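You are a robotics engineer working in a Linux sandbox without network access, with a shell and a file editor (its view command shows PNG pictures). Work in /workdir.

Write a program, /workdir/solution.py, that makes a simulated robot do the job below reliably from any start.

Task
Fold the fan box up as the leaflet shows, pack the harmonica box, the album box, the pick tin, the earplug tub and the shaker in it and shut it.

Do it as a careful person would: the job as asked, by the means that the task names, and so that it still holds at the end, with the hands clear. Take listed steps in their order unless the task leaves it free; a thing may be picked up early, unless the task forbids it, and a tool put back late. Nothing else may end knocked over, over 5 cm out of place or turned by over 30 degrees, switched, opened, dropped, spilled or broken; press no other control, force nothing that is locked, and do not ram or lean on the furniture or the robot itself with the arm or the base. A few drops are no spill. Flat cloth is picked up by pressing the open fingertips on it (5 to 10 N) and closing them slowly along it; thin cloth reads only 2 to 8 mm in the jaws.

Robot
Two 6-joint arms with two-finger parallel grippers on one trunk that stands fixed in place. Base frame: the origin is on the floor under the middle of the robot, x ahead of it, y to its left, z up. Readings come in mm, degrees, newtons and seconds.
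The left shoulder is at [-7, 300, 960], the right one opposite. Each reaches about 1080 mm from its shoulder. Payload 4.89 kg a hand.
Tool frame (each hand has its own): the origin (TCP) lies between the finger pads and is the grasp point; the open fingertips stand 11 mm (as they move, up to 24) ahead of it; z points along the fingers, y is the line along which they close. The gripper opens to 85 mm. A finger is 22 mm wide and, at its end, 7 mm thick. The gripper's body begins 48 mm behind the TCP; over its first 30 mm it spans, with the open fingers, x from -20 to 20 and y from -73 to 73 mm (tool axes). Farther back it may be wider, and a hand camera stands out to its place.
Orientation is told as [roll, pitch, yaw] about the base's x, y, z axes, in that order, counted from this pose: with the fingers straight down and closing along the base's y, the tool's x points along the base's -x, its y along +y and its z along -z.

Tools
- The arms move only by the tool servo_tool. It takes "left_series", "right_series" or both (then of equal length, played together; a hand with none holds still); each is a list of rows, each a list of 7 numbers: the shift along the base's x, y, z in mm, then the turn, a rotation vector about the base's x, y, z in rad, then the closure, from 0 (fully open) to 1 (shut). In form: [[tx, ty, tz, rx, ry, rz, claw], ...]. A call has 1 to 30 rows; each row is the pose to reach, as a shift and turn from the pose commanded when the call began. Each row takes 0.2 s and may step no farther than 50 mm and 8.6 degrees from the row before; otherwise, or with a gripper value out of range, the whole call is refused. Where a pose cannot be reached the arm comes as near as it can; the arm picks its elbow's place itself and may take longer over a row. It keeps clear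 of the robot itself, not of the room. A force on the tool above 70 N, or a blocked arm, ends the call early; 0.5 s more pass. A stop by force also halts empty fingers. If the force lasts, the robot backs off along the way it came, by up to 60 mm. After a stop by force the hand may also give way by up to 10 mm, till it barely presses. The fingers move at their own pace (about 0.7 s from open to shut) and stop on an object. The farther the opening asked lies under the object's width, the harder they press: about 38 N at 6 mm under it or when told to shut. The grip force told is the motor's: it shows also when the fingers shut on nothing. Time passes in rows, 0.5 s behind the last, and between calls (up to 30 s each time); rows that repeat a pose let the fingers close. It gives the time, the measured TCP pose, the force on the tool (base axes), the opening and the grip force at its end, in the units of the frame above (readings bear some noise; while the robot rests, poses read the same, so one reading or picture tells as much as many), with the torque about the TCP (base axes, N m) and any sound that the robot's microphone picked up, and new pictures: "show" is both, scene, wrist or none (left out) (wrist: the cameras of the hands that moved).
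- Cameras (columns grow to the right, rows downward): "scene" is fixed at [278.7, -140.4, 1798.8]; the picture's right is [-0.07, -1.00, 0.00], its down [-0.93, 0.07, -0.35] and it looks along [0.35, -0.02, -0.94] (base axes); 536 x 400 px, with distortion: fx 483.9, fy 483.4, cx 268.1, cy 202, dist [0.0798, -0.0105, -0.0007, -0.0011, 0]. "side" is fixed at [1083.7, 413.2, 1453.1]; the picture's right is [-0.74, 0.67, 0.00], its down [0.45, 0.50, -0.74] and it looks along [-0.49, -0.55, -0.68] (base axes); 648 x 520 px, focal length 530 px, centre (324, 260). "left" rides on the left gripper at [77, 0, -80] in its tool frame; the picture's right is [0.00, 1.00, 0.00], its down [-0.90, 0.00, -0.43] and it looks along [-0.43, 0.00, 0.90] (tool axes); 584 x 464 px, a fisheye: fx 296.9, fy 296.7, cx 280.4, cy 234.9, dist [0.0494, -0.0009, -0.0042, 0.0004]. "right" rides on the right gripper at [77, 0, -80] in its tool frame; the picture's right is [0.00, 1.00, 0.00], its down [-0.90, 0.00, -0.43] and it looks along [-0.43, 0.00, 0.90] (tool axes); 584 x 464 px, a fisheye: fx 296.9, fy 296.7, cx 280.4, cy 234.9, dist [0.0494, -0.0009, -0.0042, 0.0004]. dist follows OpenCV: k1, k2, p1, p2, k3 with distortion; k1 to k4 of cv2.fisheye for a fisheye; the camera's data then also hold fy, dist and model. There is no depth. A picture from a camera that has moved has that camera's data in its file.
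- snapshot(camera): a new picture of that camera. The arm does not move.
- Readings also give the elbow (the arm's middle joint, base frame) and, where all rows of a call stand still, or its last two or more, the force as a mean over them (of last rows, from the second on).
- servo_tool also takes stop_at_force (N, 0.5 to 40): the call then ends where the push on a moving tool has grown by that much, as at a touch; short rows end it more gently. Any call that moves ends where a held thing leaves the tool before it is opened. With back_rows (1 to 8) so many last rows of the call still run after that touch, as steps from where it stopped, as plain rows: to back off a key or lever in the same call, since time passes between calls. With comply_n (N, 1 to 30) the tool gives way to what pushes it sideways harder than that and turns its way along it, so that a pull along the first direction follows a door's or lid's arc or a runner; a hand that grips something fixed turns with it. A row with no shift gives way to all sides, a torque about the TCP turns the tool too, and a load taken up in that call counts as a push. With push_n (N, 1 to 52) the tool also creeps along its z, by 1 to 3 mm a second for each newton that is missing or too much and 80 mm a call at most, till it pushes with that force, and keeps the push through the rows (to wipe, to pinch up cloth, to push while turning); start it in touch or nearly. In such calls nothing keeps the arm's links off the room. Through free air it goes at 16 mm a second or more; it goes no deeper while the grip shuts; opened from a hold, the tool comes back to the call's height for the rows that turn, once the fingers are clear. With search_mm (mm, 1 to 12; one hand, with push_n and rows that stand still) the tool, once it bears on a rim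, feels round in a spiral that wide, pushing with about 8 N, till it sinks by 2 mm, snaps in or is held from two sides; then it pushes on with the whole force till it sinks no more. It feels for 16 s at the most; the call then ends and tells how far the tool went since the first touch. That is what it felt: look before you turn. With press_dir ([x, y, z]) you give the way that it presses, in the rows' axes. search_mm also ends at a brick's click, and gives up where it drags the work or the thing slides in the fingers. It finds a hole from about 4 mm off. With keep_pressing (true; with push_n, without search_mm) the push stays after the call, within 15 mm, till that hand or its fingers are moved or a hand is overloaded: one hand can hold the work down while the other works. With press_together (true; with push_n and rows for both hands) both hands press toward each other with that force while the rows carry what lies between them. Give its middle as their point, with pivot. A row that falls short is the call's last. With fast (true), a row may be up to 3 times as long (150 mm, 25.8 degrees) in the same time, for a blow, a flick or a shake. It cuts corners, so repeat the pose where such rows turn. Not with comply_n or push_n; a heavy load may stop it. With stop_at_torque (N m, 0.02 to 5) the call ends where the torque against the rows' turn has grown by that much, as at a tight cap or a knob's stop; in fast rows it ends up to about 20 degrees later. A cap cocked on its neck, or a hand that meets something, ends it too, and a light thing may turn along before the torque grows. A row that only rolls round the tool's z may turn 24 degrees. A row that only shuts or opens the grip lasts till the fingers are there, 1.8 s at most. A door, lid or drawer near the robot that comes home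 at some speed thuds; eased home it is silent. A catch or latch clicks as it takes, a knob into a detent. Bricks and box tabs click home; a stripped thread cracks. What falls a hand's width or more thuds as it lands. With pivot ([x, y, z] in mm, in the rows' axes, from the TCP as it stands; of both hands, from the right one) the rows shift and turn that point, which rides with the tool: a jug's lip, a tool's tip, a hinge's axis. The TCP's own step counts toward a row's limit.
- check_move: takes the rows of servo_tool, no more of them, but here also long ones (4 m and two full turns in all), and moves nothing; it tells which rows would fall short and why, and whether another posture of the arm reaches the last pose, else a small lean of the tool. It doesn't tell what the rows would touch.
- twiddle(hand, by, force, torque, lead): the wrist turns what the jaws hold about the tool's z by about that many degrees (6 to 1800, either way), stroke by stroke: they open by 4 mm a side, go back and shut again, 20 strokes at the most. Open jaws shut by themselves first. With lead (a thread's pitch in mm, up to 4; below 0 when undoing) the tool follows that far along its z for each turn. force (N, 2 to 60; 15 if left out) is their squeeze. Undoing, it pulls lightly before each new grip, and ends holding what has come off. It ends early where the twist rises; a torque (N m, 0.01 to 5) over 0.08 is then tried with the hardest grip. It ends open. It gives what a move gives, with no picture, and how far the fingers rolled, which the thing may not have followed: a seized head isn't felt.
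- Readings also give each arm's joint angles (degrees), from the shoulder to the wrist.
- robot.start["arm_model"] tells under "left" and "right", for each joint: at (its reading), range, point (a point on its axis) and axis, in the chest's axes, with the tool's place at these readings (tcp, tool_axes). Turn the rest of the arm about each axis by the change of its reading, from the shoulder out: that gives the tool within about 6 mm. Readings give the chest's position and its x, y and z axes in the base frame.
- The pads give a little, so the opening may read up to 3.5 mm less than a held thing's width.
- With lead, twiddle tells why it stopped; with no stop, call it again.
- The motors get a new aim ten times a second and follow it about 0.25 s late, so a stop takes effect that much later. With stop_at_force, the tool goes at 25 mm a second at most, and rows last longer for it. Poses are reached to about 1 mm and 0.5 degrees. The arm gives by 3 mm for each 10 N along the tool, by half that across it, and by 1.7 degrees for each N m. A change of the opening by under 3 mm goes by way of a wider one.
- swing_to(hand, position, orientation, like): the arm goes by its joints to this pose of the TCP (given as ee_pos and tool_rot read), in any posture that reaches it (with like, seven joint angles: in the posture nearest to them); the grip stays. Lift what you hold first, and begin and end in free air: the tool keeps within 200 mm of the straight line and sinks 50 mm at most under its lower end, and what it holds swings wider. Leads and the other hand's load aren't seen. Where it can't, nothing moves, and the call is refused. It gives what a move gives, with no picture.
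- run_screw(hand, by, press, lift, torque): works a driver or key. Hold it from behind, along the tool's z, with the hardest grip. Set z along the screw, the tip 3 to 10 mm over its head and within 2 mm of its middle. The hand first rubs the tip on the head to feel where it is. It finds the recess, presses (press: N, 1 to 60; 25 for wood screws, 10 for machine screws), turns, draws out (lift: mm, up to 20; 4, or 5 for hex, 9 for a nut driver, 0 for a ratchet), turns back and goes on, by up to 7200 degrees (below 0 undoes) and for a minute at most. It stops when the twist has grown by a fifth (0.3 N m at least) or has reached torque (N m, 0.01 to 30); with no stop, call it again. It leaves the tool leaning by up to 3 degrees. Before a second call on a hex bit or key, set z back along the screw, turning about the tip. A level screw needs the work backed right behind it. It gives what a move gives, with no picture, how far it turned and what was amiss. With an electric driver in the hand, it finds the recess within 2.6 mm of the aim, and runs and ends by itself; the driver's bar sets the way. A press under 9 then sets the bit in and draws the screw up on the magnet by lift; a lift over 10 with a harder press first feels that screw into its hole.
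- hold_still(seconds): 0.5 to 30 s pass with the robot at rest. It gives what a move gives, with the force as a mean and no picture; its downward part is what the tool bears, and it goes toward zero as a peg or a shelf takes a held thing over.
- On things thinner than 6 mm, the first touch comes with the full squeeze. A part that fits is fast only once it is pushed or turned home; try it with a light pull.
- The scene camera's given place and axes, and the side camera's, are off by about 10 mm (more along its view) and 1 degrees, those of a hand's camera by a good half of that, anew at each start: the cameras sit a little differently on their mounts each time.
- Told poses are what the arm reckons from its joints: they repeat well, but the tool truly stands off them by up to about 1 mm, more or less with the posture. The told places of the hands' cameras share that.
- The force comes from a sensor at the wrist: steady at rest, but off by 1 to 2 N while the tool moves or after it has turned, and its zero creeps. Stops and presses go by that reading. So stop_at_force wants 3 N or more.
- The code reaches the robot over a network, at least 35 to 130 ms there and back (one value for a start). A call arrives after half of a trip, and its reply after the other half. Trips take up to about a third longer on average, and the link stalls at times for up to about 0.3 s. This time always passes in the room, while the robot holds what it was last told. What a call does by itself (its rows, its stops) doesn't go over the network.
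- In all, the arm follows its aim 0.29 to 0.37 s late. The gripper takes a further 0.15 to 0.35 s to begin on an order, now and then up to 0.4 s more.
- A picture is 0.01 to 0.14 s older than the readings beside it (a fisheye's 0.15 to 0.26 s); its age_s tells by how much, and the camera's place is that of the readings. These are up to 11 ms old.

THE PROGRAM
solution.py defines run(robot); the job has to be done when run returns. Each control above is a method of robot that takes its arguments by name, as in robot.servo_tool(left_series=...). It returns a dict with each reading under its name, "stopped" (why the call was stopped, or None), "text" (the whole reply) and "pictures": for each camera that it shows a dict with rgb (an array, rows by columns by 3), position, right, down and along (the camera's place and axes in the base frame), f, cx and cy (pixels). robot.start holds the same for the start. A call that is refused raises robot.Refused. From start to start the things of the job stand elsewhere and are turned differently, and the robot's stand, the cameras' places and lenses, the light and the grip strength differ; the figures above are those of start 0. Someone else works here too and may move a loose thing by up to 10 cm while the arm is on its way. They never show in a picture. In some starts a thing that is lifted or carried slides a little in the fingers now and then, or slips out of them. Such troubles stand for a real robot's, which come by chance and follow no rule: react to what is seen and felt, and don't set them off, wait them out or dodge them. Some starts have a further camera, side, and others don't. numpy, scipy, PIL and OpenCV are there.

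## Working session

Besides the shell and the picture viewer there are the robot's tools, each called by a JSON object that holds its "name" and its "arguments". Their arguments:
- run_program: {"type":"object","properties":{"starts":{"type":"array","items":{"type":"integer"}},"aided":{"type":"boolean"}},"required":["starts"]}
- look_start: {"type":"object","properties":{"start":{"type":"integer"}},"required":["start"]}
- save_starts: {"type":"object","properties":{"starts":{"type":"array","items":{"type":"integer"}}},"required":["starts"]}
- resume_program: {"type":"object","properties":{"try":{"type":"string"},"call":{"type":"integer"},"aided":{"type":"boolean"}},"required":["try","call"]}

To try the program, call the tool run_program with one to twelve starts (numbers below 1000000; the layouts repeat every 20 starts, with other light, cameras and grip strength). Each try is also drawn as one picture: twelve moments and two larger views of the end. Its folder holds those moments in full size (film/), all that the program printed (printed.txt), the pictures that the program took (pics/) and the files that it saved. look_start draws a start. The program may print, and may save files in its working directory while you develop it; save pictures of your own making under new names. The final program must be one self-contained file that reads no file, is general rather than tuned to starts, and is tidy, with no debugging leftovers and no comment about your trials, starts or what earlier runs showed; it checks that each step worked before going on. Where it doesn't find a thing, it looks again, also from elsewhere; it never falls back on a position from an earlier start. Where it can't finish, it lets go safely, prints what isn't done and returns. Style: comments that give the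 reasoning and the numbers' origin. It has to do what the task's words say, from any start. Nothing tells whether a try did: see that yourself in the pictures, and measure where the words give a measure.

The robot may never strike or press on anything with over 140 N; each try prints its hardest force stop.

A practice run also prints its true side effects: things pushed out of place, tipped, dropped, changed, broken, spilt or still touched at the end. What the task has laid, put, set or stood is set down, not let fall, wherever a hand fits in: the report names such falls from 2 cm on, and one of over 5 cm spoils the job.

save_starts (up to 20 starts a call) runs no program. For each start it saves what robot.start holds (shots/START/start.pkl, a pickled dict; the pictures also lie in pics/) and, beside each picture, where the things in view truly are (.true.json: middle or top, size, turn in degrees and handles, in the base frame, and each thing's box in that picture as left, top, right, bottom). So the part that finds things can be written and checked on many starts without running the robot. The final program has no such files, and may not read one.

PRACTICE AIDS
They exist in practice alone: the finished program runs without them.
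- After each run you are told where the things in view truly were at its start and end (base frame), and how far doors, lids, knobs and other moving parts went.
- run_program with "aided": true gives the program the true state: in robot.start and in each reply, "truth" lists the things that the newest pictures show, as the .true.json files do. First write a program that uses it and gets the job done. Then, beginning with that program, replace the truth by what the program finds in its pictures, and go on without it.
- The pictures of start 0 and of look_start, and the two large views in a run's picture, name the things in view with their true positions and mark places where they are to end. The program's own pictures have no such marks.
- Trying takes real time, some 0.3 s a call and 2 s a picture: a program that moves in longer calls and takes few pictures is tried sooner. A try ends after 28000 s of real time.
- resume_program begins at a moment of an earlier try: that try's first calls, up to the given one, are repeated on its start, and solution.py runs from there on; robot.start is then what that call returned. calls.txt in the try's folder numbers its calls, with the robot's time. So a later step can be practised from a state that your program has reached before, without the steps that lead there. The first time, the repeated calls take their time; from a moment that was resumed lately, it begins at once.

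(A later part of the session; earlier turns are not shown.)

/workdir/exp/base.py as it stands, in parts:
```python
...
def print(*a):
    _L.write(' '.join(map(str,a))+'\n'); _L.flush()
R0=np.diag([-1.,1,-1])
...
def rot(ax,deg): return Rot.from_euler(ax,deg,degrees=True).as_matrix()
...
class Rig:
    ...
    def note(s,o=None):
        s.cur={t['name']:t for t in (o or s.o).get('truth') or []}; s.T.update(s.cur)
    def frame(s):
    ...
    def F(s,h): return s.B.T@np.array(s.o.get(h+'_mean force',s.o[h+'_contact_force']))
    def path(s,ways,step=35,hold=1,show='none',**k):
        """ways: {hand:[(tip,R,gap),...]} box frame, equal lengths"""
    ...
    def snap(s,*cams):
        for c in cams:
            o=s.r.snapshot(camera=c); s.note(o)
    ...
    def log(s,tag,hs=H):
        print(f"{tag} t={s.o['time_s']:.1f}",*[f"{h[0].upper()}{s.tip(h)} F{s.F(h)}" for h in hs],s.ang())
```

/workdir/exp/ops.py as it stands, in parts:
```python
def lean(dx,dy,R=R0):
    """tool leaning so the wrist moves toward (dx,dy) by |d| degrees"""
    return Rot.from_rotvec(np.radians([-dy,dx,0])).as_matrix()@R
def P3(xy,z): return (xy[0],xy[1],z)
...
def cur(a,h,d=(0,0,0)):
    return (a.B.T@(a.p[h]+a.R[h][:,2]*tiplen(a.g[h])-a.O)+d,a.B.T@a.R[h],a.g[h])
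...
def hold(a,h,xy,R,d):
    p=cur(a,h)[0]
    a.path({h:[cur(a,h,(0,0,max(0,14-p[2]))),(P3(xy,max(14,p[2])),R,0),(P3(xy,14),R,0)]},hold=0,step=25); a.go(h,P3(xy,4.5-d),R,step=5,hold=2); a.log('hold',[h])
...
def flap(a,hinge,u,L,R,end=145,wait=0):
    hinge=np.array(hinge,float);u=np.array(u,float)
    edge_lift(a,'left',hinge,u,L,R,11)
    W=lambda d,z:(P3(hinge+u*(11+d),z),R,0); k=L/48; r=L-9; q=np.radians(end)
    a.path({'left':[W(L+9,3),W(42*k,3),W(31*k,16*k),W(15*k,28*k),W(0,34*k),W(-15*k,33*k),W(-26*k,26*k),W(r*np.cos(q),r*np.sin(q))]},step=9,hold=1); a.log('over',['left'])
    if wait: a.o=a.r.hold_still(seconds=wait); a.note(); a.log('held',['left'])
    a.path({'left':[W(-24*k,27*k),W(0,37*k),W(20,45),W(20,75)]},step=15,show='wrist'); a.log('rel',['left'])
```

```bash
cd /workdir
cat >> exp/ops.py <<'EOF'
def raise_lid(a):
    RM=rot('z',-90)@R0; c=np.array([0,96.6,1.4])
    def V(q,g,up=0):
        Q=rot('x',q); return (c+Q@(np.array([-86.7,268+up,15+up])-c),Q@lean(0,45,RM),g)
    a.path({'left':[V(0,50,70),V(0,50)]},hold=0); a.path({'left':[V(0,0)]},hold=4); a.log('wing'); print(a.o['left_finger_gap'])
    for q in (20,45,70,92):
        a.path({'left':[V(q-15,0),V(q-10,0),V(q-5,0),V(q,0)]}); a.log(f'lid{q}')
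    a.o=a.r.hold_still(seconds=6); a.note(); a.snap('side')
    a.path({'left':[V(q,0) for q in range(85,50,-5)]+[V(54,40)]*4+[V(54,40,50)]},show='both'); a.log('lidrel'); a.snap('side')
PLACE={'album box':(-38,-38,0),'pick tin':(42,-40,0),'shaker':(-37,16,0),'earplug tub':(42,21,90),'harmonica box':(0,62,0)}
def pack(a):
    for n,(x,y,yaw) in PLACE.items():
        t=a.T[n]; c=a.B.T@(np.array(t['centre'])-a.O); w=t['size'][1]
        q=(t['yaw']-np.degrees(np.arctan2(a.B[1,0],a.B[0,0]))+70)%180-70; R=rot('z',q)@R0; Q=rot('z',yaw)@R0
        a.path({'right':[(P3(c,90),R,w+20),(P3(c,5),R,w+20)]},hold=1); a.path({'right':[(P3(c,5),R,w-8)]},hold=3); print(n,a.o['right_finger_gap'],a.o['right_gripper_force'])
        a.path({'right':[(P3(c,80),R,w-8),((x,y,80),Q,w-8),((x,y,20),Q,w-8),((x,y,8),Q,w-8)]},hold=2); a.log(n,['right'])
        a.path({'right':[((x,y,8),Q,w+8)]*3+[((x,y,90),Q,w+8)]},show='wrist')
EOF
cat > exp/e6.py <<'EOF'
def shut(a):
    RM=rot('z',-90)@R0
    def V(b,l,t,off=0,r=155):
        # leading corner of the finger on the lid's outer face
        p=np.array([0,96.6,1.4])+rot('x',b)@[0,48.2,0]+rot('x',b+l)@[0,r,-1.4-off]; R=lean(0,t,RM)
        return (p+R[:,0]*11,R,0)
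    a.path({'right':[((0,-93.3,80),R0,30),((0,-93.3,28),R0,30)],'left':[((0,330,280),lean(0,30,RM),0),V(50,0,50,25)]}); a.path({'right':[((0,-93.3,28),R0,0)]},hold=3,show='both'); a.log('ready'); a.snap('side')
    def go(*w,**k):
        a.path({'left':[V(*x) for x in w]},step=15,hold=2,**k); a.snap('side'); a.log(str(w[-1]),['left'])
    go((55,3,45),(65,6,40),(75,8,30),(85,10,20),(90,15,10))
    go((90,25,0),(90,37,0))
    a.path({'right':[((0,-93.3,28),R0,30)]*3+[((0,-100,62),R0,30),((0,-160,70),R0,30),((0,-170,60),lean(0,-45,rot('z',-90)@R0),85)]},show='wrist'); a.log('free')
    go((90,45,0),(90,55,0))
    go((90,65,0)); a.snap('right')
    go((90,72,0)); a.snap('right')
    go((90,78,0)); a.snap('right')
    go((90,83,0)); a.snap('right')
    if a.F('left')[2]>15: return
    go((90,88,0))
    go((90,91,0)); a.snap('right')
    a.o=a.r.hold_still(seconds=8); a.note()
    go((90,80,0),(90,60,0)); a.snap('right')
def run(robot):
    a=Rig(robot)
    RR=lean(0,-35); RM=rot('z',-90)@R0
    a.path({'right':[cur(a,'right',(0,0,30)),((0,200,70),RR,0),((0,30,80),RR,0)],'left':[cur(a,'left'),((0,370,100),RM,0),((0,370,100),RM,0)]},show='both'); a.frame()
    hold(a,'right',(30,0),lean(0,-30),11)
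    raise_lid(a)
    a.path({'right':[cur(a,'right',(0,0,30)),((0,-20,90),R0,0)],'left':[cur(a,'left',(0,0,50)),((-50,330,330),RM,0)]},show='both'); a.frame()
    pack(a)
    shut(a)
EOF
./mk exp/ops.py exp/e6.py; ./res 019 337.8
```

```text
/workdir/runs/019_start3 337.8 ['131', '337.8', 's', 'servo_tool']
```

{"name": "resume_program", "arguments": {"try": "019_start3", "call": 131, "aided": true}}

```text
start 3: the program ran to its end; ended at 474 s after 65 calls; force stops 0; side effects: none; picture: runs/020_start3/film.png
truly, at the start (base frame, mm): fan box middle [577.0, 20.0, 741.0], turned 1.0 degrees; harmonica box middle [567.0, -400.0, 751.0], turned 107.0 degrees; fan box inside top [577.0, 21.0, 743.0], turned 1.0 degrees; album box middle [662.0, -233.0, 749.0], turned 90.0 degrees; pick tin middle [511.0, -273.0, 749.0], turned -18.0 degrees; earplug tub middle [584.0, -268.0, 750.0], turned -86.0 degrees; shaker middle [647.0, -404.0, 751.0], turned -58.0 degrees; fan box left side middle [461.0, 17.0, 741.0], turned to 0.0 degrees (shut 90.0, open 0.0); fan box back wall middle [574.0, 140.0, 741.0], turned to -0.0 degrees (shut 90.0, open 0.0); fan box right side middle [692.0, 22.0, 741.0], turned to 0.0 degrees (shut 90.0, open 0.0); fan box left back ear middle [459.0, 137.0, 741.0], turned to 0.0 degrees (shut 90.0, open 0.0); fan box front wall middle [579.0, -101.0, 741.0], turned to -0.0 degrees (shut 90.0, open 0.0); fan box right back ear middle [689.0, 142.0, 741.0], turned to 0.0 degrees (shut 90.0, open 0.0); fan box wall top middle [580.0, -128.0, 741.0], turned to -0.0 degrees (shut 90.0, open 0.0); fan box left front ear middle [464.0, -105.0, 741.0], turned to -0.0 degrees (shut 90.0, open 0.0); fan box right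 front ear middle [695.0, -100.0, 741.0], turned to -0.0 degrees (shut 90.0, open 0.0)
truly, at the end (base frame, mm): fan box middle [556.0, -23.0, 741.0], turned 0.0 degrees; harmonica box middle [556.0, 38.0, 754.0], turned 0.0 degrees; fan box inside top [556.0, -21.0, 743.0], turned 0.0 degrees; album box middle [518.0, -61.0, 752.0], turned 0.0 degrees; pick tin middle [599.0, -62.0, 752.0], turned 0.0 degrees; earplug tub middle [598.0, -1.0, 753.0], turned -90.0 degrees; shaker middle [518.0, -7.0, 754.0], turned -1.0 degrees; fan box wall top middle [556.0, -116.0, 790.0], turned to 89.4 degrees (shut 90.0, open 0.0); fan box front wall middle [556.0, -119.0, 766.0], turned to 89.4 degrees (shut 90.0, open 0.0); fan box inner wall middle [556.0, -112.0, 766.0], turned to 89.8 degrees (shut 90.0, open 0.0); fan box right side middle [648.0, -22.0, 766.0], turned to 89.6 degrees (shut 90.0, open 0.0); fan box left side middle [464.0, -23.0, 766.0], turned to 89.6 degrees (shut 90.0, open 0.0); fan box right back ear middle [620.0, 70.0, 766.0], turned to 92.7 degrees (shut 90.0, open 0.0); fan box left back ear middle [491.0, 70.0, 766.0], turned to 91.7 degrees (shut 90.0, open 0.0); fan box back wall middle [556.0, 95.0, 753.0], turned to 28.6 degrees (shut 90.0, open 0.0); fan box lid middle [555.0, 198.0, 805.0], turned to -2.2 degrees (shut 90.0, open 0.0)
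truly, parts that move: fan box left side turns from 90 (shut) to 0 (open) degrees: 0 at the start, 0 to 89.6 on the way, 89.6 at the end; fan box back wall turns from 90 (shut) to 0 (open) degrees: -0 at the start, -1.8 to 90.4 on the way, 28.6 at the end; fan box right side turns from 90 (shut) to 0 (open) degrees: 0 at the start, 0 to 89.6 on the way, 89.6 at the end; fan box left back ear turns from 90 (shut) to 0 (open) degrees: 0 at the start, 0 to 92 on the way, 91.7 at the end; fan box front wall turns from 90 (shut) to 0 (open) degrees: -0 at the start, -0 to 90.6 on the way, 89.4 at the end; fan box right back ear turns from 90 (shut) to 0 (open) degrees: 0 at the start, 0 to 93 on the way, 92.7 at the end; fan box wall top turns from 90 (shut) to 0 (open) degrees: -0 at the start, -0 to 93.1 on the way, 89.4 at the end; fan box left front ear turns from 90 (shut) to 0 (open) degrees: -0 at the start, -0 to 90.2 on the way, 89.6 at the end
```

```bash
cd /workdir && ./lg | cut -c1-240; ./vw - side
```

```text
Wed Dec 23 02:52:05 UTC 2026
runs/020_start3
frame [555.6 -21.8 740. ] -0.09
hold t=344.6 R[30.7 -2.   4.4] F[-3.4  0.3 28.8] LS=89 RS=89 LFE=90 RBE=93 FW=90 WT=90 IW=91 FL=93 box[556, -22, 741] 0 t0
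wing t=349.1 L[-87.1 267.   13.6] F[-1.6  2.   0. ] R[30.9 -2.   4.3] F[-2.7  0.2 28.7] LS=89 RS=89 RBE=93 FW=90 WT=91 IW=90 LW=90 FL=93 box[556, -22, 741] 0 t0
2.9
lid20 t=350.8 L[-87.1 253.1  71.2] F[-1.4  4.2 -4.3] R[30.9 -2.1  4.8] F[-1.7  1.  28.9] LS=89 RS=89 RBE=93 FW=90 WT=91 IW=89 LID=5 LW=90 FL=93 box[556, -22, 743] 0 t1
lid45 t=352.8 L[-87.  208.7 130.8] F[-1.4  5.  -5.6] R[31.  -2.   4.5] F[-2.7  0.1 29.7] LS=90 RS=90 RBE=93 FW=90 WT=92 IW=89 LID=4 LW=90 FL=93 box[556, -22, 742] 0 t0
lid70 t=354.7 L[-87.1 142.7 165.6] F[-0.7  4.4 -6. ] R[31.  -2.   4.3] F[-1.8  0.2 28.1] RS=90 RBE=93 FW=90 WT=92 IW=88 BW=68 LID=3 LW=90 FL=93 box[556, -22, 742] 0 t0
lid92 t=356.4 L[-86.9  77.6 171.1] F[-0.8  4.2 -6.6] R[31.1 -1.7  4.3] F[-2.9  0.4 28.4] RS=90 RBE=93 FW=90 WT=92 IW=88 BW=90 LID=2 LW=90 FL=93 box[556, -22, 741] 0 t0
lidrel t=366.9 L[-86.6 174.9 216.8] F[-0.7  1.6 -4.8] R[31.3 -2.   4.3] F[-2.1 -0.1 27.3] LS=90 RS=90 LFE=90 LBE=92 RBE=93 FW=90 WT=93 IW=87 BW=36 box[556, -22, 741] 0 t0
frame [556.2 -22.2 740. ] 0.0
album box 43.9 33.9
album box t=380.6 R[-38.1 -38.3   9.4] F[0.5 0.6 0.6] LS=90 RS=90 LFE=90 LBE=92 RBE=93 FW=89 WT=92 IW=88 BW=36 box[556, -22, 741] 0 t0
pick tin 40.0 33.8
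pick tin t=391.6 R[ 41.7 -40.1   8.9] F[0.8 0.3 0.2] LS=90 RS=90 LBE=92 RBE=93 FW=89 WT=92 IW=88 BW=36 FL=93 box[556, -22, 741] 0 t0
shaker 28.1 34.4
shaker t=404.2 R[-37.1  15.4   8.4] F[-0.1  0.8  0.3] LS=90 RS=90 LBE=92 RBE=93 FW=89 WT=92 IW=88 BW=36 LID=-1 box[556, -22, 741] 0 t0
earplug tub 41.2 33.4
earplug tub t=416.6 R[41.9 20.8  8.9] F[-0.9  1.2 -1.4] LS=90 RS=90 LFE=90 LBE=92 RBE=93 FW=89 WT=92 IW=88 BW=36 box[556, -22, 741] 0 t0
harmonica box 30.8 33.8
harmonica box t=430.5 R[-0.6 61.7  8.4] F[0.8 0.1 0.3] LS=90 RS=90 LBE=92 RBE=93 FW=89 WT=92 IW=88 BW=36 LID=-1 box[556, -22, 741] 0 t0
ready t=437.9 L[  0.4 253.6 130.2] F[-1.4  2.6  0.3] R[ -0.2 -93.9  27.8] F[ 0.4 -0.   1.4] LS=90 LFE=90 FW=90 WT=91 IW=90 LID=-2 LW=72 RW=74 FL=94 box[556, -22, 741] 0 t0
(90, 15, 10) t=442.6 L[  0.2  68.  196.4] F[-1.   2.5 -3.2] LS=90 RS=90 LFE=90 LBE=92 RBE=93 FW=90 WT=91 IW=90 BW=28 box[556, -23, 741] 0 t0
(90, 37, 0) t=445.1 L[  0.5  15.  172.7] F[-0.9  1.7 -3.9] LS=90 RS=90 LFE=90 LBE=92 RBE=93 FW=90 WT=91 IW=90 BW=28 box[556, -23, 742] 0 t0
free t=450.6 L[  0.5  15.  172.7] F[-0.8  2.4 -4.1] R[  -0.  -170.9   60.4] F[ 1.3 -0.8  2.9] LS=90 RS=90 LBE=92 RBE=93 FW=89 WT=89 IW=90 BW=29 LID=-2 box[556, -23, 741] 0 t0
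(90, 55, 0) t=452.6 L[  0.9 -18.7 138. ] F[-0.7  1.6 -3.6] LS=90 RS=90 LBE=92 RBE=93 FW=89 WT=89 IW=90 BW=29 LID=-2 box[556, -23, 741] 0 t0
(90, 65, 0) t=454.2 L[  1.  -33.3 114.4] F[-0.7  2.  -3.9] LS=90 RS=90 LBE=92 RBE=93 FW=89 WT=89 IW=90 BW=29 LID=-2 box[556, -23, 741] 0 t0
(90, 72, 0) t=456.1 L[  0.3 -39.7  97.4] F[-0.8  2.3 -3.3] LS=90 RS=90 LBE=92 RBE=93 FW=89 WT=89 IW=90 BW=29 LID=-2 box[556, -23, 741] 0 t0
(90, 78, 0) t=457.9 L[  0.8 -44.3  82. ] F[-0.8  2.3 -4.1] LS=90 RS=90 LBE=92 RBE=93 FW=89 WT=89 IW=90 BW=29 LID=-2 box[556, -23, 741] 0 t0
(90, 83, 0) t=459.5 L[  0.9 -46.8  68.7] F[-0.5  1.8 -3.5] LS=90 RS=90 LBE=92 RBE=93 FW=89 WT=89 IW=90 BW=29 LID=-2 box[556, -23, 741] 0 t0
(90, 88, 0) t=461.1 L[  0.8 -48.   54.8] F[-0.4  1.9 -3.5] LS=90 RS=90 LBE=92 RBE=93 FW=89 WT=89 IW=90 BW=29 LID=-2 box[556, -23, 741] 0 t0
(90, 91, 0) t=462.5 L[  0.8 -47.9  47.2] F[-0.1  2.1 -4. ] LS=90 RS=90 LBE=92 RBE=93 FW=89 WT=89 IW=90 BW=29 LID=-2 box[556, -23, 741] 0 t0
(90, 60, 0) t=473.8 L[  0.8 -26.5 127. ] F[-0.6  2.1 -4.2] LS=90 RS=90 LBE=92 RBE=93 FW=89 WT=89 IW=90 BW=29 LID=-2 box[556, -23, 741] 0 t0
```

View /workdir/view/a.png

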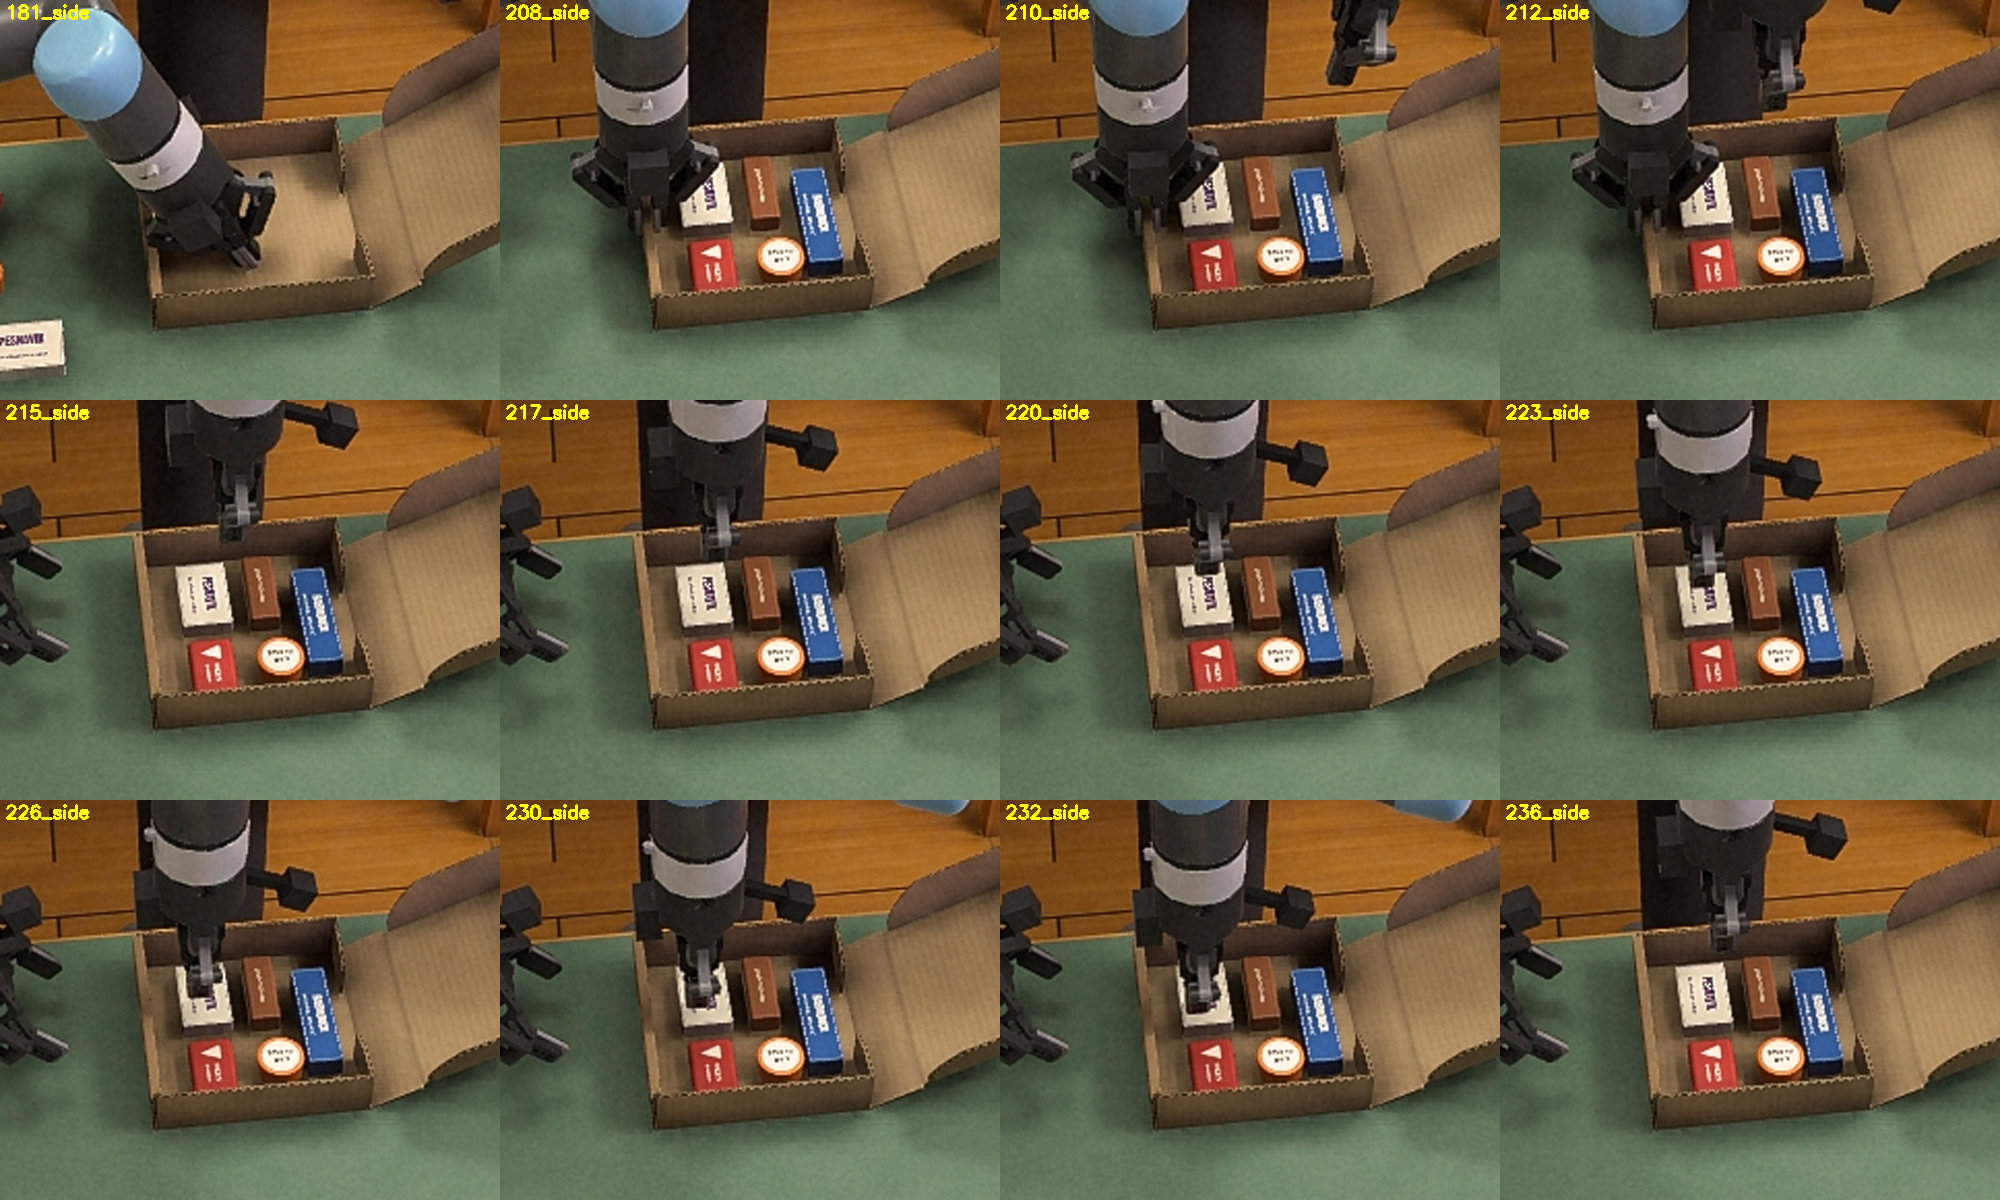

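```bash
cd /workdir && python3 - <<'EOF'
s=open('exp/e6.py').read()
s=s.replace("""[((0,330,280),lean(0,30,RM),0),V(50,0,50,25)]});""","""[((0,380,200),lean(0,30,RM),0),V(15,0,45,0,215)]});""")
s=s.replace("    go((55,3,45),","    go((15,0,45,0,160),(25,0,45,0,160),(35,0,45,0,160),(45,2,45,0,160))\n    go((55,3,45),")
open('exp/e6.py','w').write(s)
EOF
./mk exp/ops.py exp/e6.py; ./res 019 337.8
```

```text
/workdir/runs/019_start3 337.8 ['131', '337.8', 's', 'servo_tool']
```

{"name": "resume_program", "arguments": {"try": "019_start3", "call": 131, "aided": true}}

```text
start 3: the program ran to its end; ended at 478 s after 67 calls; force stops 0; side effects: fan box lid is still touched; picture: runs/021_start3/film.png
truly, at the start (base frame, mm): fan box middle [577.0, 20.0, 741.0], turned 1.0 degrees; harmonica box middle [567.0, -400.0, 751.0], turned 107.0 degrees; fan box inside top [577.0, 21.0, 743.0], turned 1.0 degrees; album box middle [662.0, -233.0, 749.0], turned 90.0 degrees; pick tin middle [511.0, -273.0, 749.0], turned -18.0 degrees; earplug tub middle [584.0, -268.0, 750.0], turned -86.0 degrees; shaker middle [647.0, -404.0, 751.0], turned -58.0 degrees; fan box left side middle [461.0, 17.0, 741.0], turned to 0.0 degrees (shut 90.0, open 0.0); fan box back wall middle [574.0, 140.0, 741.0], turned to -0.0 degrees (shut 90.0, open 0.0); fan box right side middle [692.0, 22.0, 741.0], turned to 0.0 degrees (shut 90.0, open 0.0); fan box left back ear middle [459.0, 137.0, 741.0], turned to 0.0 degrees (shut 90.0, open 0.0); fan box front wall middle [579.0, -101.0, 741.0], turned to -0.0 degrees (shut 90.0, open 0.0); fan box right back ear middle [689.0, 142.0, 741.0], turned to 0.0 degrees (shut 90.0, open 0.0); fan box wall top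 middle [580.0, -128.0, 741.0], turned to -0.0 degrees (shut 90.0, open 0.0); fan box left front ear middle [464.0, -105.0, 741.0], turned to -0.0 degrees (shut 90.0, open 0.0); fan box right front ear middle [695.0, -100.0, 741.0], turned to -0.0 degrees (shut 90.0, open 0.0)
truly, at the end (base frame, mm): fan box middle [556.0, -175.0, 741.0], turned 0.0 degrees; harmonica box middle [558.0, -105.0, 754.0], turned 0.0 degrees; fan box inside top [556.0, -173.0, 743.0], turned 0.0 degrees; album box middle [519.0, -209.0, 752.0], turned 0.0 degrees; pick tin middle [599.0, -211.0, 752.0], turned -1.0 degrees; earplug tub middle [599.0, -144.0, 753.0], turned -90.0 degrees; shaker middle [519.0, -151.0, 754.0], turned -1.0 degrees; fan box lid middle [557.0, -65.0, 877.0], turned to 26.9 degrees (shut 90.0, open 0.0); fan box wall top middle [556.0, -269.0, 790.0], turned to 88.8 degrees (shut 90.0, open 0.0); fan box inner wall middle [556.0, -265.0, 766.0], turned to 90.3 degrees (shut 90.0, open 0.0); fan box front wall middle [556.0, -272.0, 766.0], turned to 89.4 degrees (shut 90.0, open 0.0); fan box lid flap middle [557.0, -90.0, 966.0], turned to 93.4 degrees (shut 90.0, open 0.0); fan box left lid wing middle [461.0, -81.0, 879.0], turned to 60.8 degrees (shut 90.0, open 0.0); fan box right lid wing middle [653.0, -82.0, 879.0], turned to 60.9 degrees (shut 90.0, open 0.0); fan box left side middle [465.0, -174.0, 766.0], turned to 89.1 degrees (shut 90.0, open 0.0); fan box right side middle [648.0, -176.0, 766.0], turned to 89.1 degrees (shut 90.0, open 0.0)
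truly, parts that move: fan box left side turns from 90 (shut) to 0 (open) degrees: 0 at the start, 0 to 89.7 on the way, 89.1 at the end; fan box back wall turns from 90 (shut) to 0 (open) degrees: -0 at the start, -0.1 to 90.9 on the way, 90.8 at the end; fan box right side turns from 90 (shut) to 0 (open) degrees: 0 at the start, 0 to 89.7 on the way, 89.1 at the end; fan box left back ear turns from 90 (shut) to 0 (open) degrees: 0 at the start, 0 to 97.4 on the way, 96.4 at the end; fan box front wall turns from 90 (shut) to 0 (open) degrees: -0 at the start, -0 to 90.5 on the way, 89.4 at the end; fan box right back ear turns from 90 (shut) to 0 (open) degrees: 0 at the start, 0 to 96.3 on the way, 96.3 at the end; fan box wall top turns from 90 (shut) to 0 (open) degrees: -0 at the start, -0 to 94.1 on the way, 88.8 at the end; fan box left front ear turns from 90 (shut) to 0 (open) degrees: -0 at the start, -0 to 90 on the way, 89.6 at the end
```

```bash
cd /workdir && ./lg | cut -c1-240 | tail -22; ./vw - side
```

```text
album box t=380.6 R[-38.6 -38.3   9.1] F[0.5 0.6 0.3] LS=90 RS=90 LFE=90 LBE=92 RBE=93 FW=89 WT=93 IW=86 BW=36 box[556, -22, 741] 0 t0
pick tin 40.0 33.8
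pick tin t=391.6 R[ 41.9 -40.5   8.9] F[0.7 0.3 0.2] LS=90 RS=90 LBE=92 RBE=93 FW=89 WT=93 IW=86 BW=36 FL=93 box[556, -22, 741] 0 t0
shaker 28.1 34.4
shaker t=404.2 R[-37.4  15.6   8.3] F[0.  0.8 0.1] LS=90 RS=90 LBE=92 RBE=93 FW=89 WT=93 IW=86 BW=36 LID=-1 box[556, -22, 741] 0 t0
earplug tub 41.2 33.4
earplug tub t=416.6 R[41.6 20.1  9.2] F[-0.9  1.7 -0.3] LS=90 RS=90 LFE=90 LBE=92 RBE=93 FW=89 WT=93 IW=86 BW=36 box[556, -22, 741] 0 t0
harmonica box 31.1 33.8
harmonica box t=430.5 R[-0.6 61.2  8.5] F[0.8 0.1 0.2] LS=90 RS=90 LBE=92 RBE=93 FW=89 WT=93 IW=86 BW=36 LID=-1 box[556, -22, 741] 0 t0
ready t=438.3 L[  0.2 358.5  59.2] F[-1.2  2.4 -0.4] R[ -0.5 -94.2  27.6] F[ 0.4 -0.5  0.2] LS=90 RS=90 LFE=90 FW=90 WT=92 IW=88 LID=-1 RW=74 FL=93 box[556, -23, 742] 0 t0
(45, 2, 45, 0, 160) t=442.2 L[  0.1 248.1 142.3] F[-1.2  2.1 -0.3] LS=90 LFE=90 FW=90 WT=92 IW=88 LW=72 RW=74 FL=93 box[556, -23, 742] 0 t0
(90, 15, 10) t=446.7 L[  0.   68.2 196.6] F[-0.4  3.2 -2.9] LS=90 LFE=90 FW=90 WT=92 IW=88 LID=14 LW=72 RW=74 FL=93 box[556, -23, 742] 0 t0
(90, 37, 0) t=449.2 L[  0.4  14.6 173.2] F[-1.   2.9 -3.2] LS=90 LFE=90 FW=90 WT=92 IW=88 LID=36 LW=72 RW=74 FL=93 box[556, -23, 741] 0 t0
free t=454.6 L[  0.4  14.7 173.1] F[-1.2  2.1 -3.8] R[  -0.4 -170.9   60.2] F[ 0.8 -0.8  3.1] LS=90 FW=89 WT=91 IW=88 BW=91 LID=36 LW=72 RW=74 FL=93 box[556, -23, 741] 0 t0
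(90, 55, 0) t=456.6 L[  2.1 -17.4 148.8] F[-0.3  9.4 17.9] RS=89 FW=89 WT=90 IW=90 BW=91 LID=42 LW=68 RW=72 FL=93 box[558, -56, 741] 0 t0
(90, 65, 0) t=458.2 L[  0.1 -32.9 116. ] F[-0.4  3.5 -0.4] LBE=97 FW=89 WT=89 IW=90 BW=91 LID=41 LW=67 RW=72 FL=93 box[556, -104, 741] 0 t0
(90, 72, 0) t=460.1 L[ -0.  -40.   98.6] F[-1.   4.6  2.9] LBE=97 FW=89 WT=89 IW=90 BW=91 LID=41 LW=67 RW=71 FL=93 box[557, -127, 741] 0 t0
(90, 78, 0) t=461.9 L[ -0.1 -43.7  82.1] F[-1.1  2.8 -1.6] LBE=96 RBE=96 FW=89 WT=89 IW=90 BW=91 LID=41 LW=67 FL=93 box[557, -146, 741] 0 t0
(90, 83, 0) t=463.5 L[  0.4 -46.1  69.5] F[-0.7  3.8 -0.9] LS=89 RS=89 LBE=96 RBE=96 FW=89 WT=89 IW=90 BW=91 LID=39 FL=93 box[557, -161, 741] 0 t0
(90, 88, 0) t=465.1 L[  1.5 -46.2  66.3] F[-5.  11.6 20.1] LS=89 LBE=96 RBE=96 FW=89 WT=89 IW=90 BW=91 LID=42 FL=93 box[557, -161, 741] 0 t0
(90, 91, 0) t=466.5 L[  2.4 -46.2  64.9] F[-6.6 17.6 34.6] LS=89 LBE=96 RBE=96 FW=89 WT=89 IW=90 BW=91 LID=42 FL=93 box[558, -162, 741] -1 t0
(90, 60, 0) t=477.8 L[  0.5 -26.3 127.4] F[-0.8  2.3 -4.2] LS=89 RS=89 FW=89 WT=89 IW=90 LID=27 LW=61 RW=61 FL=93 box[556, -175, 741] 0 t0
```

View /workdir/view/a.png

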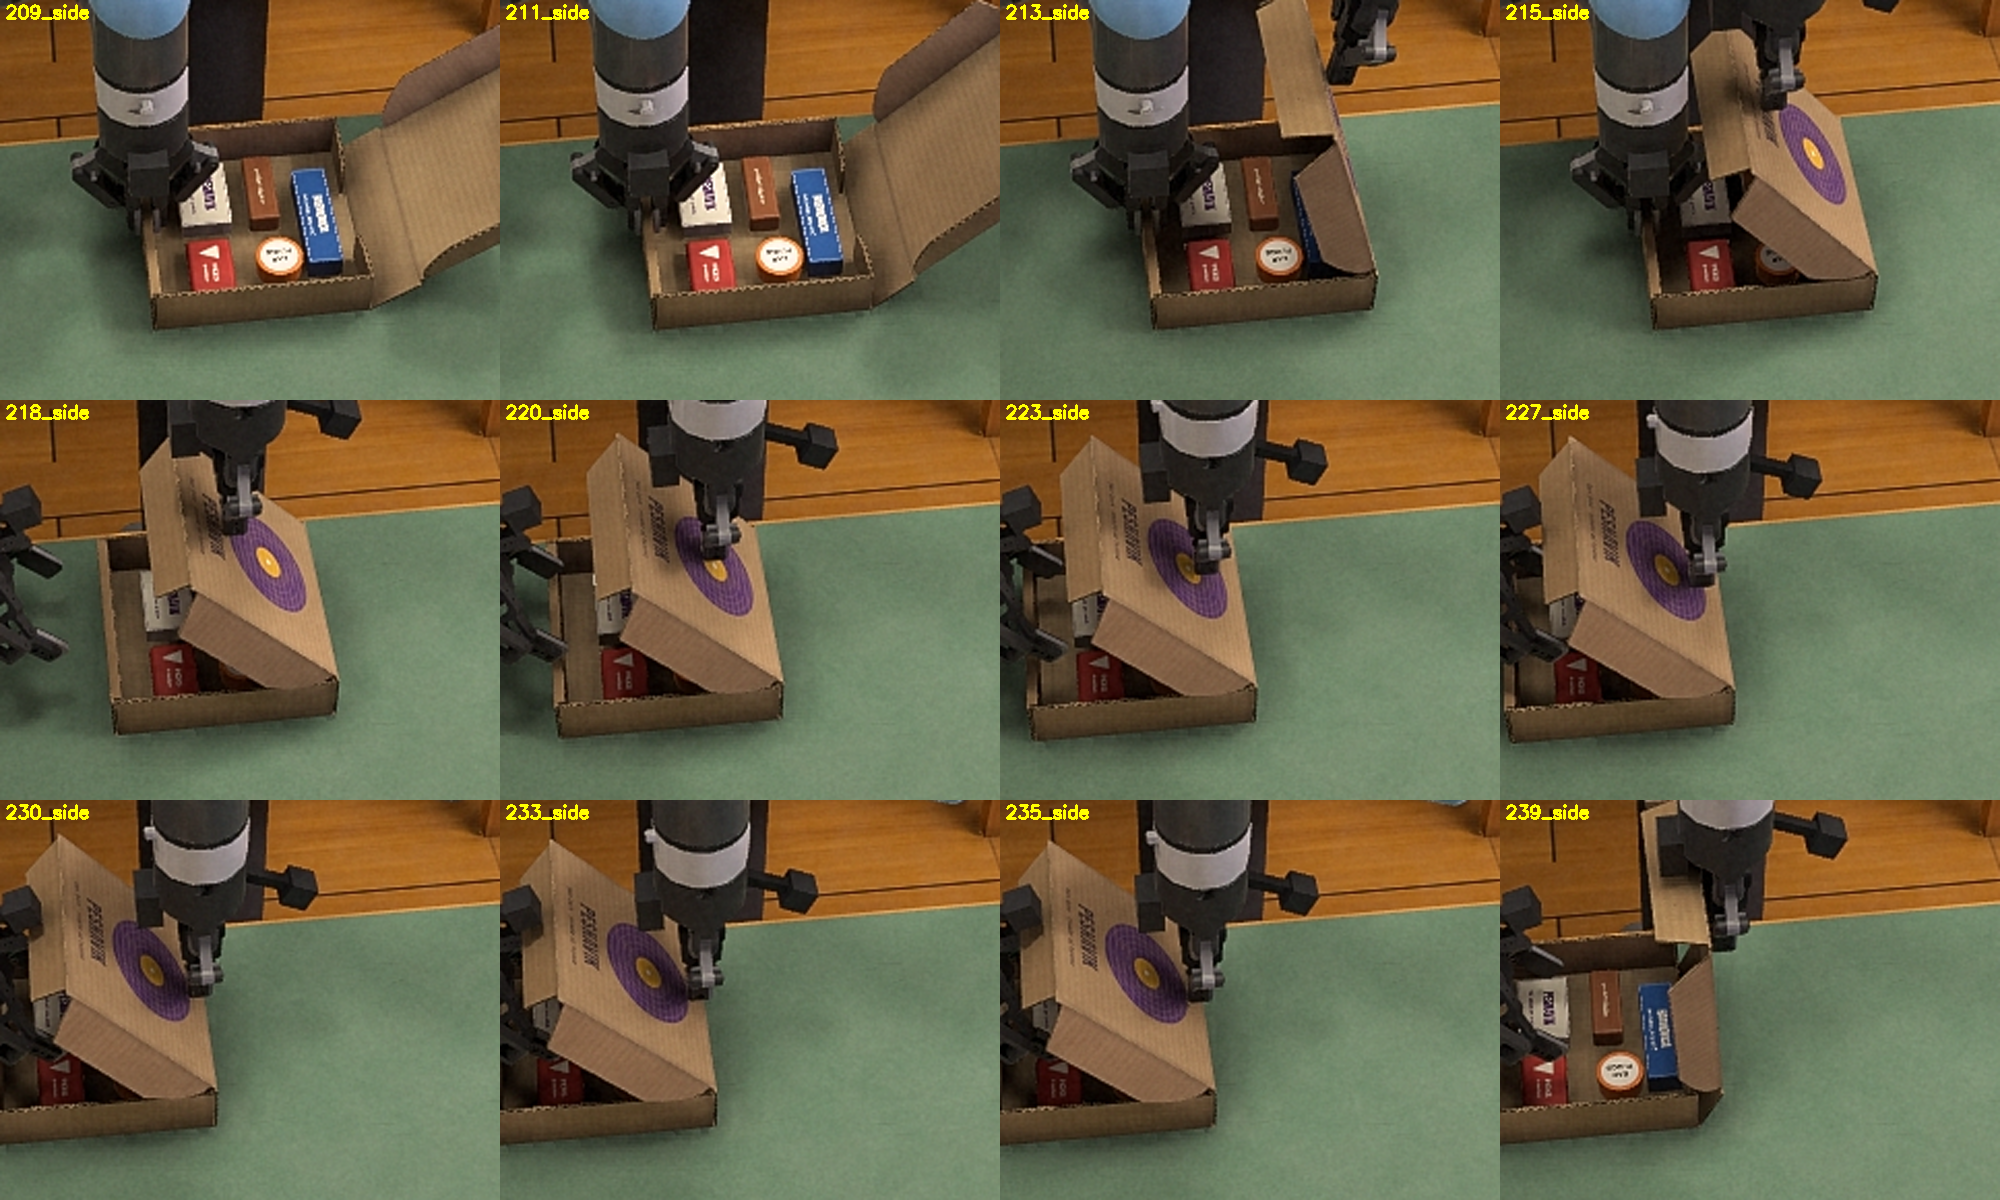

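```bash
cd /workdir && python3 - <<'EOF'
s=open('exp/e6.py').read()
s=s.replace("""    a.path({'right':[cur(a,'right',(0,0,30)),((0,200,70)""","""    for sx in (-1,1):
        W=lambda d,z,y=255:((sx*(86.7+11+d),y,z),R0,0)
        a.path({'left':[W(30,80,350),W(30,70),W(30,28)]}); a.path({'left':[W(0,29),W(-13,27),W(-22,22),W(-28,12)]},step=9); a.o=robot.hold_still(seconds=5); a.note(); a.log('held')
        a.path({'left':[W(-20,24),W(0,32),W(20,45),W(20,80),W(20,80,350)]},step=20,show='wrist'); a.log('rel')
    a.path({'right':[cur(a,'right',(0,0,30)),((0,200,70)""")
s=s.replace("""    go((90,65,0)); a.snap('right')""","""    if a.F('left')[2]>10: return
    go((90,65,0)); a.snap('right')""")
open('exp/e6.py','w').write(s)
EOF
./mk exp/ops.py exp/e6.py; ./res 019 337.8
```

```text
/workdir/runs/019_start3 337.8 ['131', '337.8', 's', 'servo_tool']
```

{"name": "resume_program", "arguments": {"try": "019_start3", "call": 131, "aided": true}}

```text
start 3: the program ran to its end; ended at 498 s after 66 calls; force stops 0; side effects: fan box lid is still touched; picture: runs/022_start3/film.png
truly, at the start (base frame, mm): fan box middle [577.0, 20.0, 741.0], turned 1.0 degrees; harmonica box middle [567.0, -400.0, 751.0], turned 107.0 degrees; fan box inside top [577.0, 21.0, 743.0], turned 1.0 degrees; album box middle [662.0, -233.0, 749.0], turned 90.0 degrees; pick tin middle [511.0, -273.0, 749.0], turned -18.0 degrees; earplug tub middle [584.0, -268.0, 750.0], turned -86.0 degrees; shaker middle [647.0, -404.0, 751.0], turned -58.0 degrees; fan box left side middle [461.0, 17.0, 741.0], turned to 0.0 degrees (shut 90.0, open 0.0); fan box back wall middle [574.0, 140.0, 741.0], turned to -0.0 degrees (shut 90.0, open 0.0); fan box right side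 middle [692.0, 22.0, 741.0], turned to 0.0 degrees (shut 90.0, open 0.0); fan box left back ear middle [459.0, 137.0, 741.0], turned to 0.0 degrees (shut 90.0, open 0.0); fan box front wall middle [579.0, -101.0, 741.0], turned to -0.0 degrees (shut 90.0, open 0.0); fan box right back ear middle [689.0, 142.0, 741.0], turned to 0.0 degrees (shut 90.0, open 0.0); fan box wall top middle [580.0, -128.0, 741.0], turned to -0.0 degrees (shut 90.0, open 0.0); fan box left front ear middle [464.0, -105.0, 741.0], turned to -0.0 degrees (shut 90.0, open 0.0); fan box right front ear middle [695.0, -100.0, 741.0], turned to -0.0 degrees (shut 90.0, open 0.0)
truly, at the end (base frame, mm): fan box middle [557.0, -24.0, 741.0], turned 0.0 degrees; pick tin middle [599.0, -64.0, 752.0], turned 0.0 degrees; fan box lid flap middle [557.0, -110.0, 809.0], turned to 93.3 degrees (shut 90.0, open 0.0); fan box lid middle [557.0, -17.0, 809.0], turned to 77.2 degrees (shut 90.0, open 0.0); fan box wall top middle [557.0, -117.0, 789.0], turned to 93.7 degrees (shut 90.0, open 0.0); fan box front wall middle [557.0, -121.0, 766.0], turned to 89.4 degrees (shut 90.0, open 0.0); fan box inner wall middle [557.0, -114.0, 765.0], turned to 86.8 degrees (shut 90.0, open 0.0); fan box right lid wing middle [642.0, -24.0, 791.0], turned to 94.1 degrees (shut 90.0, open 0.0); fan box left lid wing middle [470.0, -25.0, 791.0], turned to 89.9 degrees (shut 90.0, open 0.0); fan box right side middle [648.0, -24.0, 766.0], turned to 89.6 degrees (shut 90.0, open 0.0); fan box left side middle [465.0, -24.0, 766.0], turned to 89.6 degrees (shut 90.0, open 0.0); fan box back wall middle [556.0, 72.0, 766.0], turned to 90.6 degrees (shut 90.0, open 0.0); fan box right back ear middle [621.0, 68.0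, 766.0], turned to 92.7 degrees (shut 90.0, open 0.0); box leaflet middle [846.0, -250.0, 873.0], turned -90.0 degrees
truly, parts that move: fan box left side turns from 90 (shut) to 0 (open) degrees: 0 at the start, 0 to 89.6 on the way, 89.6 at the end; fan box back wall turns from 90 (shut) to 0 (open) degrees: -0 at the start, -0.1 to 90.6 on the way, 90.6 at the end; fan box right side turns from 90 (shut) to 0 (open) degrees: 0 at the start, 0 to 89.6 on the way, 89.6 at the end; fan box left back ear turns from 90 (shut) to 0 (open) degrees: 0 at the start, 0 to 91.9 on the way, 91.8 at the end; fan box front wall turns from 90 (shut) to 0 (open) degrees: -0 at the start, -0 to 90.5 on the way, 89.4 at the end; fan box right back ear turns from 90 (shut) to 0 (open) degrees: 0 at the start, 0 to 92.8 on the way, 92.7 at the end; fan box wall top turns from 90 (shut) to 0 (open) degrees: -0 at the start, -0 to 93.7 on the way, 93.7 at the end; fan box left front ear turns from 90 (shut) to 0 (open) degrees: -0 at the start, -0 to 90.1 on the way, 89.6 at the end
```

```bash
cd /workdir && ./lg | cut -c1-240 ; ./vw - side
```

```text
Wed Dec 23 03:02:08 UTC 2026
runs/022_start3
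held t=350.9 L[-70.2 254.3  12. ] F[-3.5  0.9  3.8] R[  1.4 214.    3.6] F[-3.5 -5.8 32.9] LS=89 RS=89 LBE=92 RBE=93 LW=160 RW=74 FL=93 box[556, -21, 742] 0 t0
rel t=354.2 L[-117.9  349.1   79.1] F[-0.3 -0.9  0.4] R[  1.4 214.    3.6] F[-3.3 -5.7 33.2] LS=89 RS=89 LBE=92 RBE=93 LW=94 RW=74 FL=93 box[556, -21, 742] 0 t0
held t=366.4 L[ 70.4 254.5  12.5] F[ 3.4 -0.3  3.5] R[  1.5 214.3   3.6] F[-1.5 -3.7 33.2] LS=89 RS=89 LBE=92 RBE=93 LW=94 RW=160 FL=93 box[556, -21, 742] 0 t0
rel t=369.7 L[117.5 349.1  79. ] F[-0.1 -0.1  0.8] R[  1.5 214.3   3.6] F[-1.4 -4.  33. ] LS=89 RS=89 LBE=92 RBE=93 LW=94 RW=94 FL=93 box[556, -21, 742] 0 t0
frame [555.8 -21.3 740. ] -0.03
hold t=378.6 R[30.4 -2.1  4.4] F[-3.8  0.1 28.7] LS=89 RS=89 LFE=90 RBE=93 FW=90 WT=90 IW=91 FL=93 box[556, -21, 741] 0 t0
wing t=383.1 L[-86.8 267.2  13.9] F[-0.5  2.  -0.4] R[30.6 -2.1  4.3] F[-3. -0. 28.] LS=89 RS=89 RBE=93 FW=90 WT=91 IW=90 LW=90 FL=93 box[556, -21, 741] 0 t0
2.9
lid20 t=384.8 L[-86.9 253.1  71. ] F[ 0.2  3.6 -4.1] R[30.7 -2.1  5. ] F[-3.4 -0.8 29.5] LS=89 RS=89 RBE=93 FW=90 WT=91 IW=89 LID=6 LW=90 FL=93 box[556, -21, 742] 0 t1
lid45 t=386.8 L[-86.9 208.9 130.9] F[-1.5  4.3 -5.6] R[30.6 -2.1  4.6] F[-2.7 -0.1 27.8] LS=90 RS=90 RBE=93 FW=90 WT=92 IW=89 LID=5 LW=90 FL=93 box[556, -22, 742] 0 t0
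lid70 t=388.7 L[-87.1 142.9 165.4] F[-0.7  4.2 -4.9] R[30.7 -1.9  4.3] F[-2.4  0.5 27.4] RS=90 RBE=93 FW=90 WT=92 IW=88 BW=67 LID=4 LW=90 FL=93 box[556, -22, 741] 0 t0
lid92 t=390.5 L[-87.   77.1 170.8] F[-1.3  3.6 -5.9] R[30.7 -1.8  4.3] F[-2.5  1.3 27. ] RS=90 RBE=93 FW=90 WT=92 IW=88 BW=90 LID=3 LW=90 FL=93 box[556, -22, 741] 0 t0
lidrel t=400.9 L[-87.  175.2 216.7] F[-0.9  1.7 -4.3] R[30.9 -2.1  4.2] F[-2.2  0.5 27.3] LS=90 RS=90 LFE=90 LBE=92 RBE=93 FW=90 WT=93 IW=87 BW=36 box[556, -22, 741] 0 t0
frame [556.2 -21.8 740. ] 0.0
album box 43.9 33.0
album box t=414.5 R[-38.3 -38.7   9.4] F[0.6 0.3 1.1] LS=90 RS=90 LFE=90 LBE=92 RBE=93 FW=89 WT=91 IW=88 BW=36 box[556, -22, 741] 0 t0
pick tin 40.0 34.8
pick tin t=425.5 R[ 41.7 -40.6   8.6] F[0.7 0.3 0.8] LS=90 RS=90 LBE=92 RBE=93 FW=89 WT=91 IW=88 BW=36 FL=93 box[556, -22, 741] 0 t0
shaker 28.1 34.4
shaker t=438.1 R[-37.3  15.4   8.1] F[0.4 0.2 0.3] LS=90 RS=90 LBE=92 RBE=93 FW=89 WT=91 IW=88 BW=36 LID=-1 box[556, -22, 741] 0 t0
earplug tub 41.2 33.8
earplug tub t=450.7 R[41.7 20.8  8.9] F[-0.6  1.4 -0.7] LS=90 RS=90 LFE=90 LBE=92 RBE=93 FW=89 WT=91 IW=88 BW=36 box[556, -22, 741] 0 t0
harmonica box 30.8 34.1
harmonica box t=464.5 R[-0.4 61.5  8.3] F[ 0.3  0.5 -0.1] LS=90 RS=90 LBE=92 RBE=93 FW=89 WT=91 IW=88 BW=36 LID=-1 box[556, -22, 741] 0 t0
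ready t=471.7 L[ -0.3 358.4  59. ] F[-0.8  2.  -0.4] R[ -0.2 -93.8  27.4] F[0.5 0.3 0.9] LS=90 RS=90 LFE=90 FW=90 WT=91 IW=90 LID=-1 RW=94 FL=93 box[556, -22, 742] 0 t0
(45, 2, 45, 0, 160) t=475.6 L[  0.8 248.3 142.7] F[-1.3  2.2 -0.1] LS=90 LFE=90 FW=90 WT=91 IW=90 LW=90 RW=94 FL=93 box[556, -22, 742] 0 t0
(90, 15, 10) t=480.1 L[  0.2  68.  197.1] F[-1.2  3.2 -3.3] LS=90 LFE=90 FW=90 WT=91 IW=90 LID=14 LW=90 RW=94 FL=93 box[556, -23, 742] 0 t0
(90, 37, 0) t=482.6 L[  0.3  15.2 172.8] F[-0.7  2.6 -3.5] LS=90 LFE=90 FW=90 WT=91 IW=90 LID=36 LW=90 RW=94 FL=93 box[556, -22, 742] 0 t0
free t=488.4 L[  0.3  15.3 172.7] F[-1.1  2.5 -3.3] R[  -0.7 -170.8   60.5] F[ 1.3 -1.1  2.8] RS=90 FW=89 WT=89 IW=90 BW=91 LID=36 LW=90 RW=94 FL=93 box[556, -23, 741] 0 t0
(90, 55, 0) t=490.3 L[  0.5 -18.8 138. ] F[-0.9  2.3 -3.5] LS=90 RS=90 FW=89 WT=89 IW=90 LID=55 LW=90 RW=94 FL=93 box[556, -23, 741] 0 t0
(90, 65, 0) t=492.0 L[  0.2 -32.7 114.8] F[-0.5  2.1 -3. ] LS=90 RS=90 FW=89 WT=89 IW=90 LID=65 LW=90 RW=94 FL=93 box[556, -23, 741] 0 t0
(90, 72, 0) t=493.8 L[ -0.2 -40.3  97.6] F[-0.6  2.5 -3. ] LS=90 RS=90 FW=89 WT=89 IW=90 LID=72 LW=90 RW=94 FL=93 box[556, -23, 741] 0 t0
(90, 78, 0) t=495.6 L[  0.4 -44.1  83.3] F[-1.8  3.2 -0.3] LS=90 RS=90 FW=89 WT=89 IW=90 LID=77 LW=90 RW=94 FL=93 box[556, -22, 741] 0 t0
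(90, 83, 0) t=497.2 L[  1.2 -45.6  82.1] F[-6.4 11.2 24.7] LS=90 RS=90 FW=89 WT=94 IW=87 LID=77 LW=90 RW=94 FL=93 box[557, -24, 741] 0 t0
```

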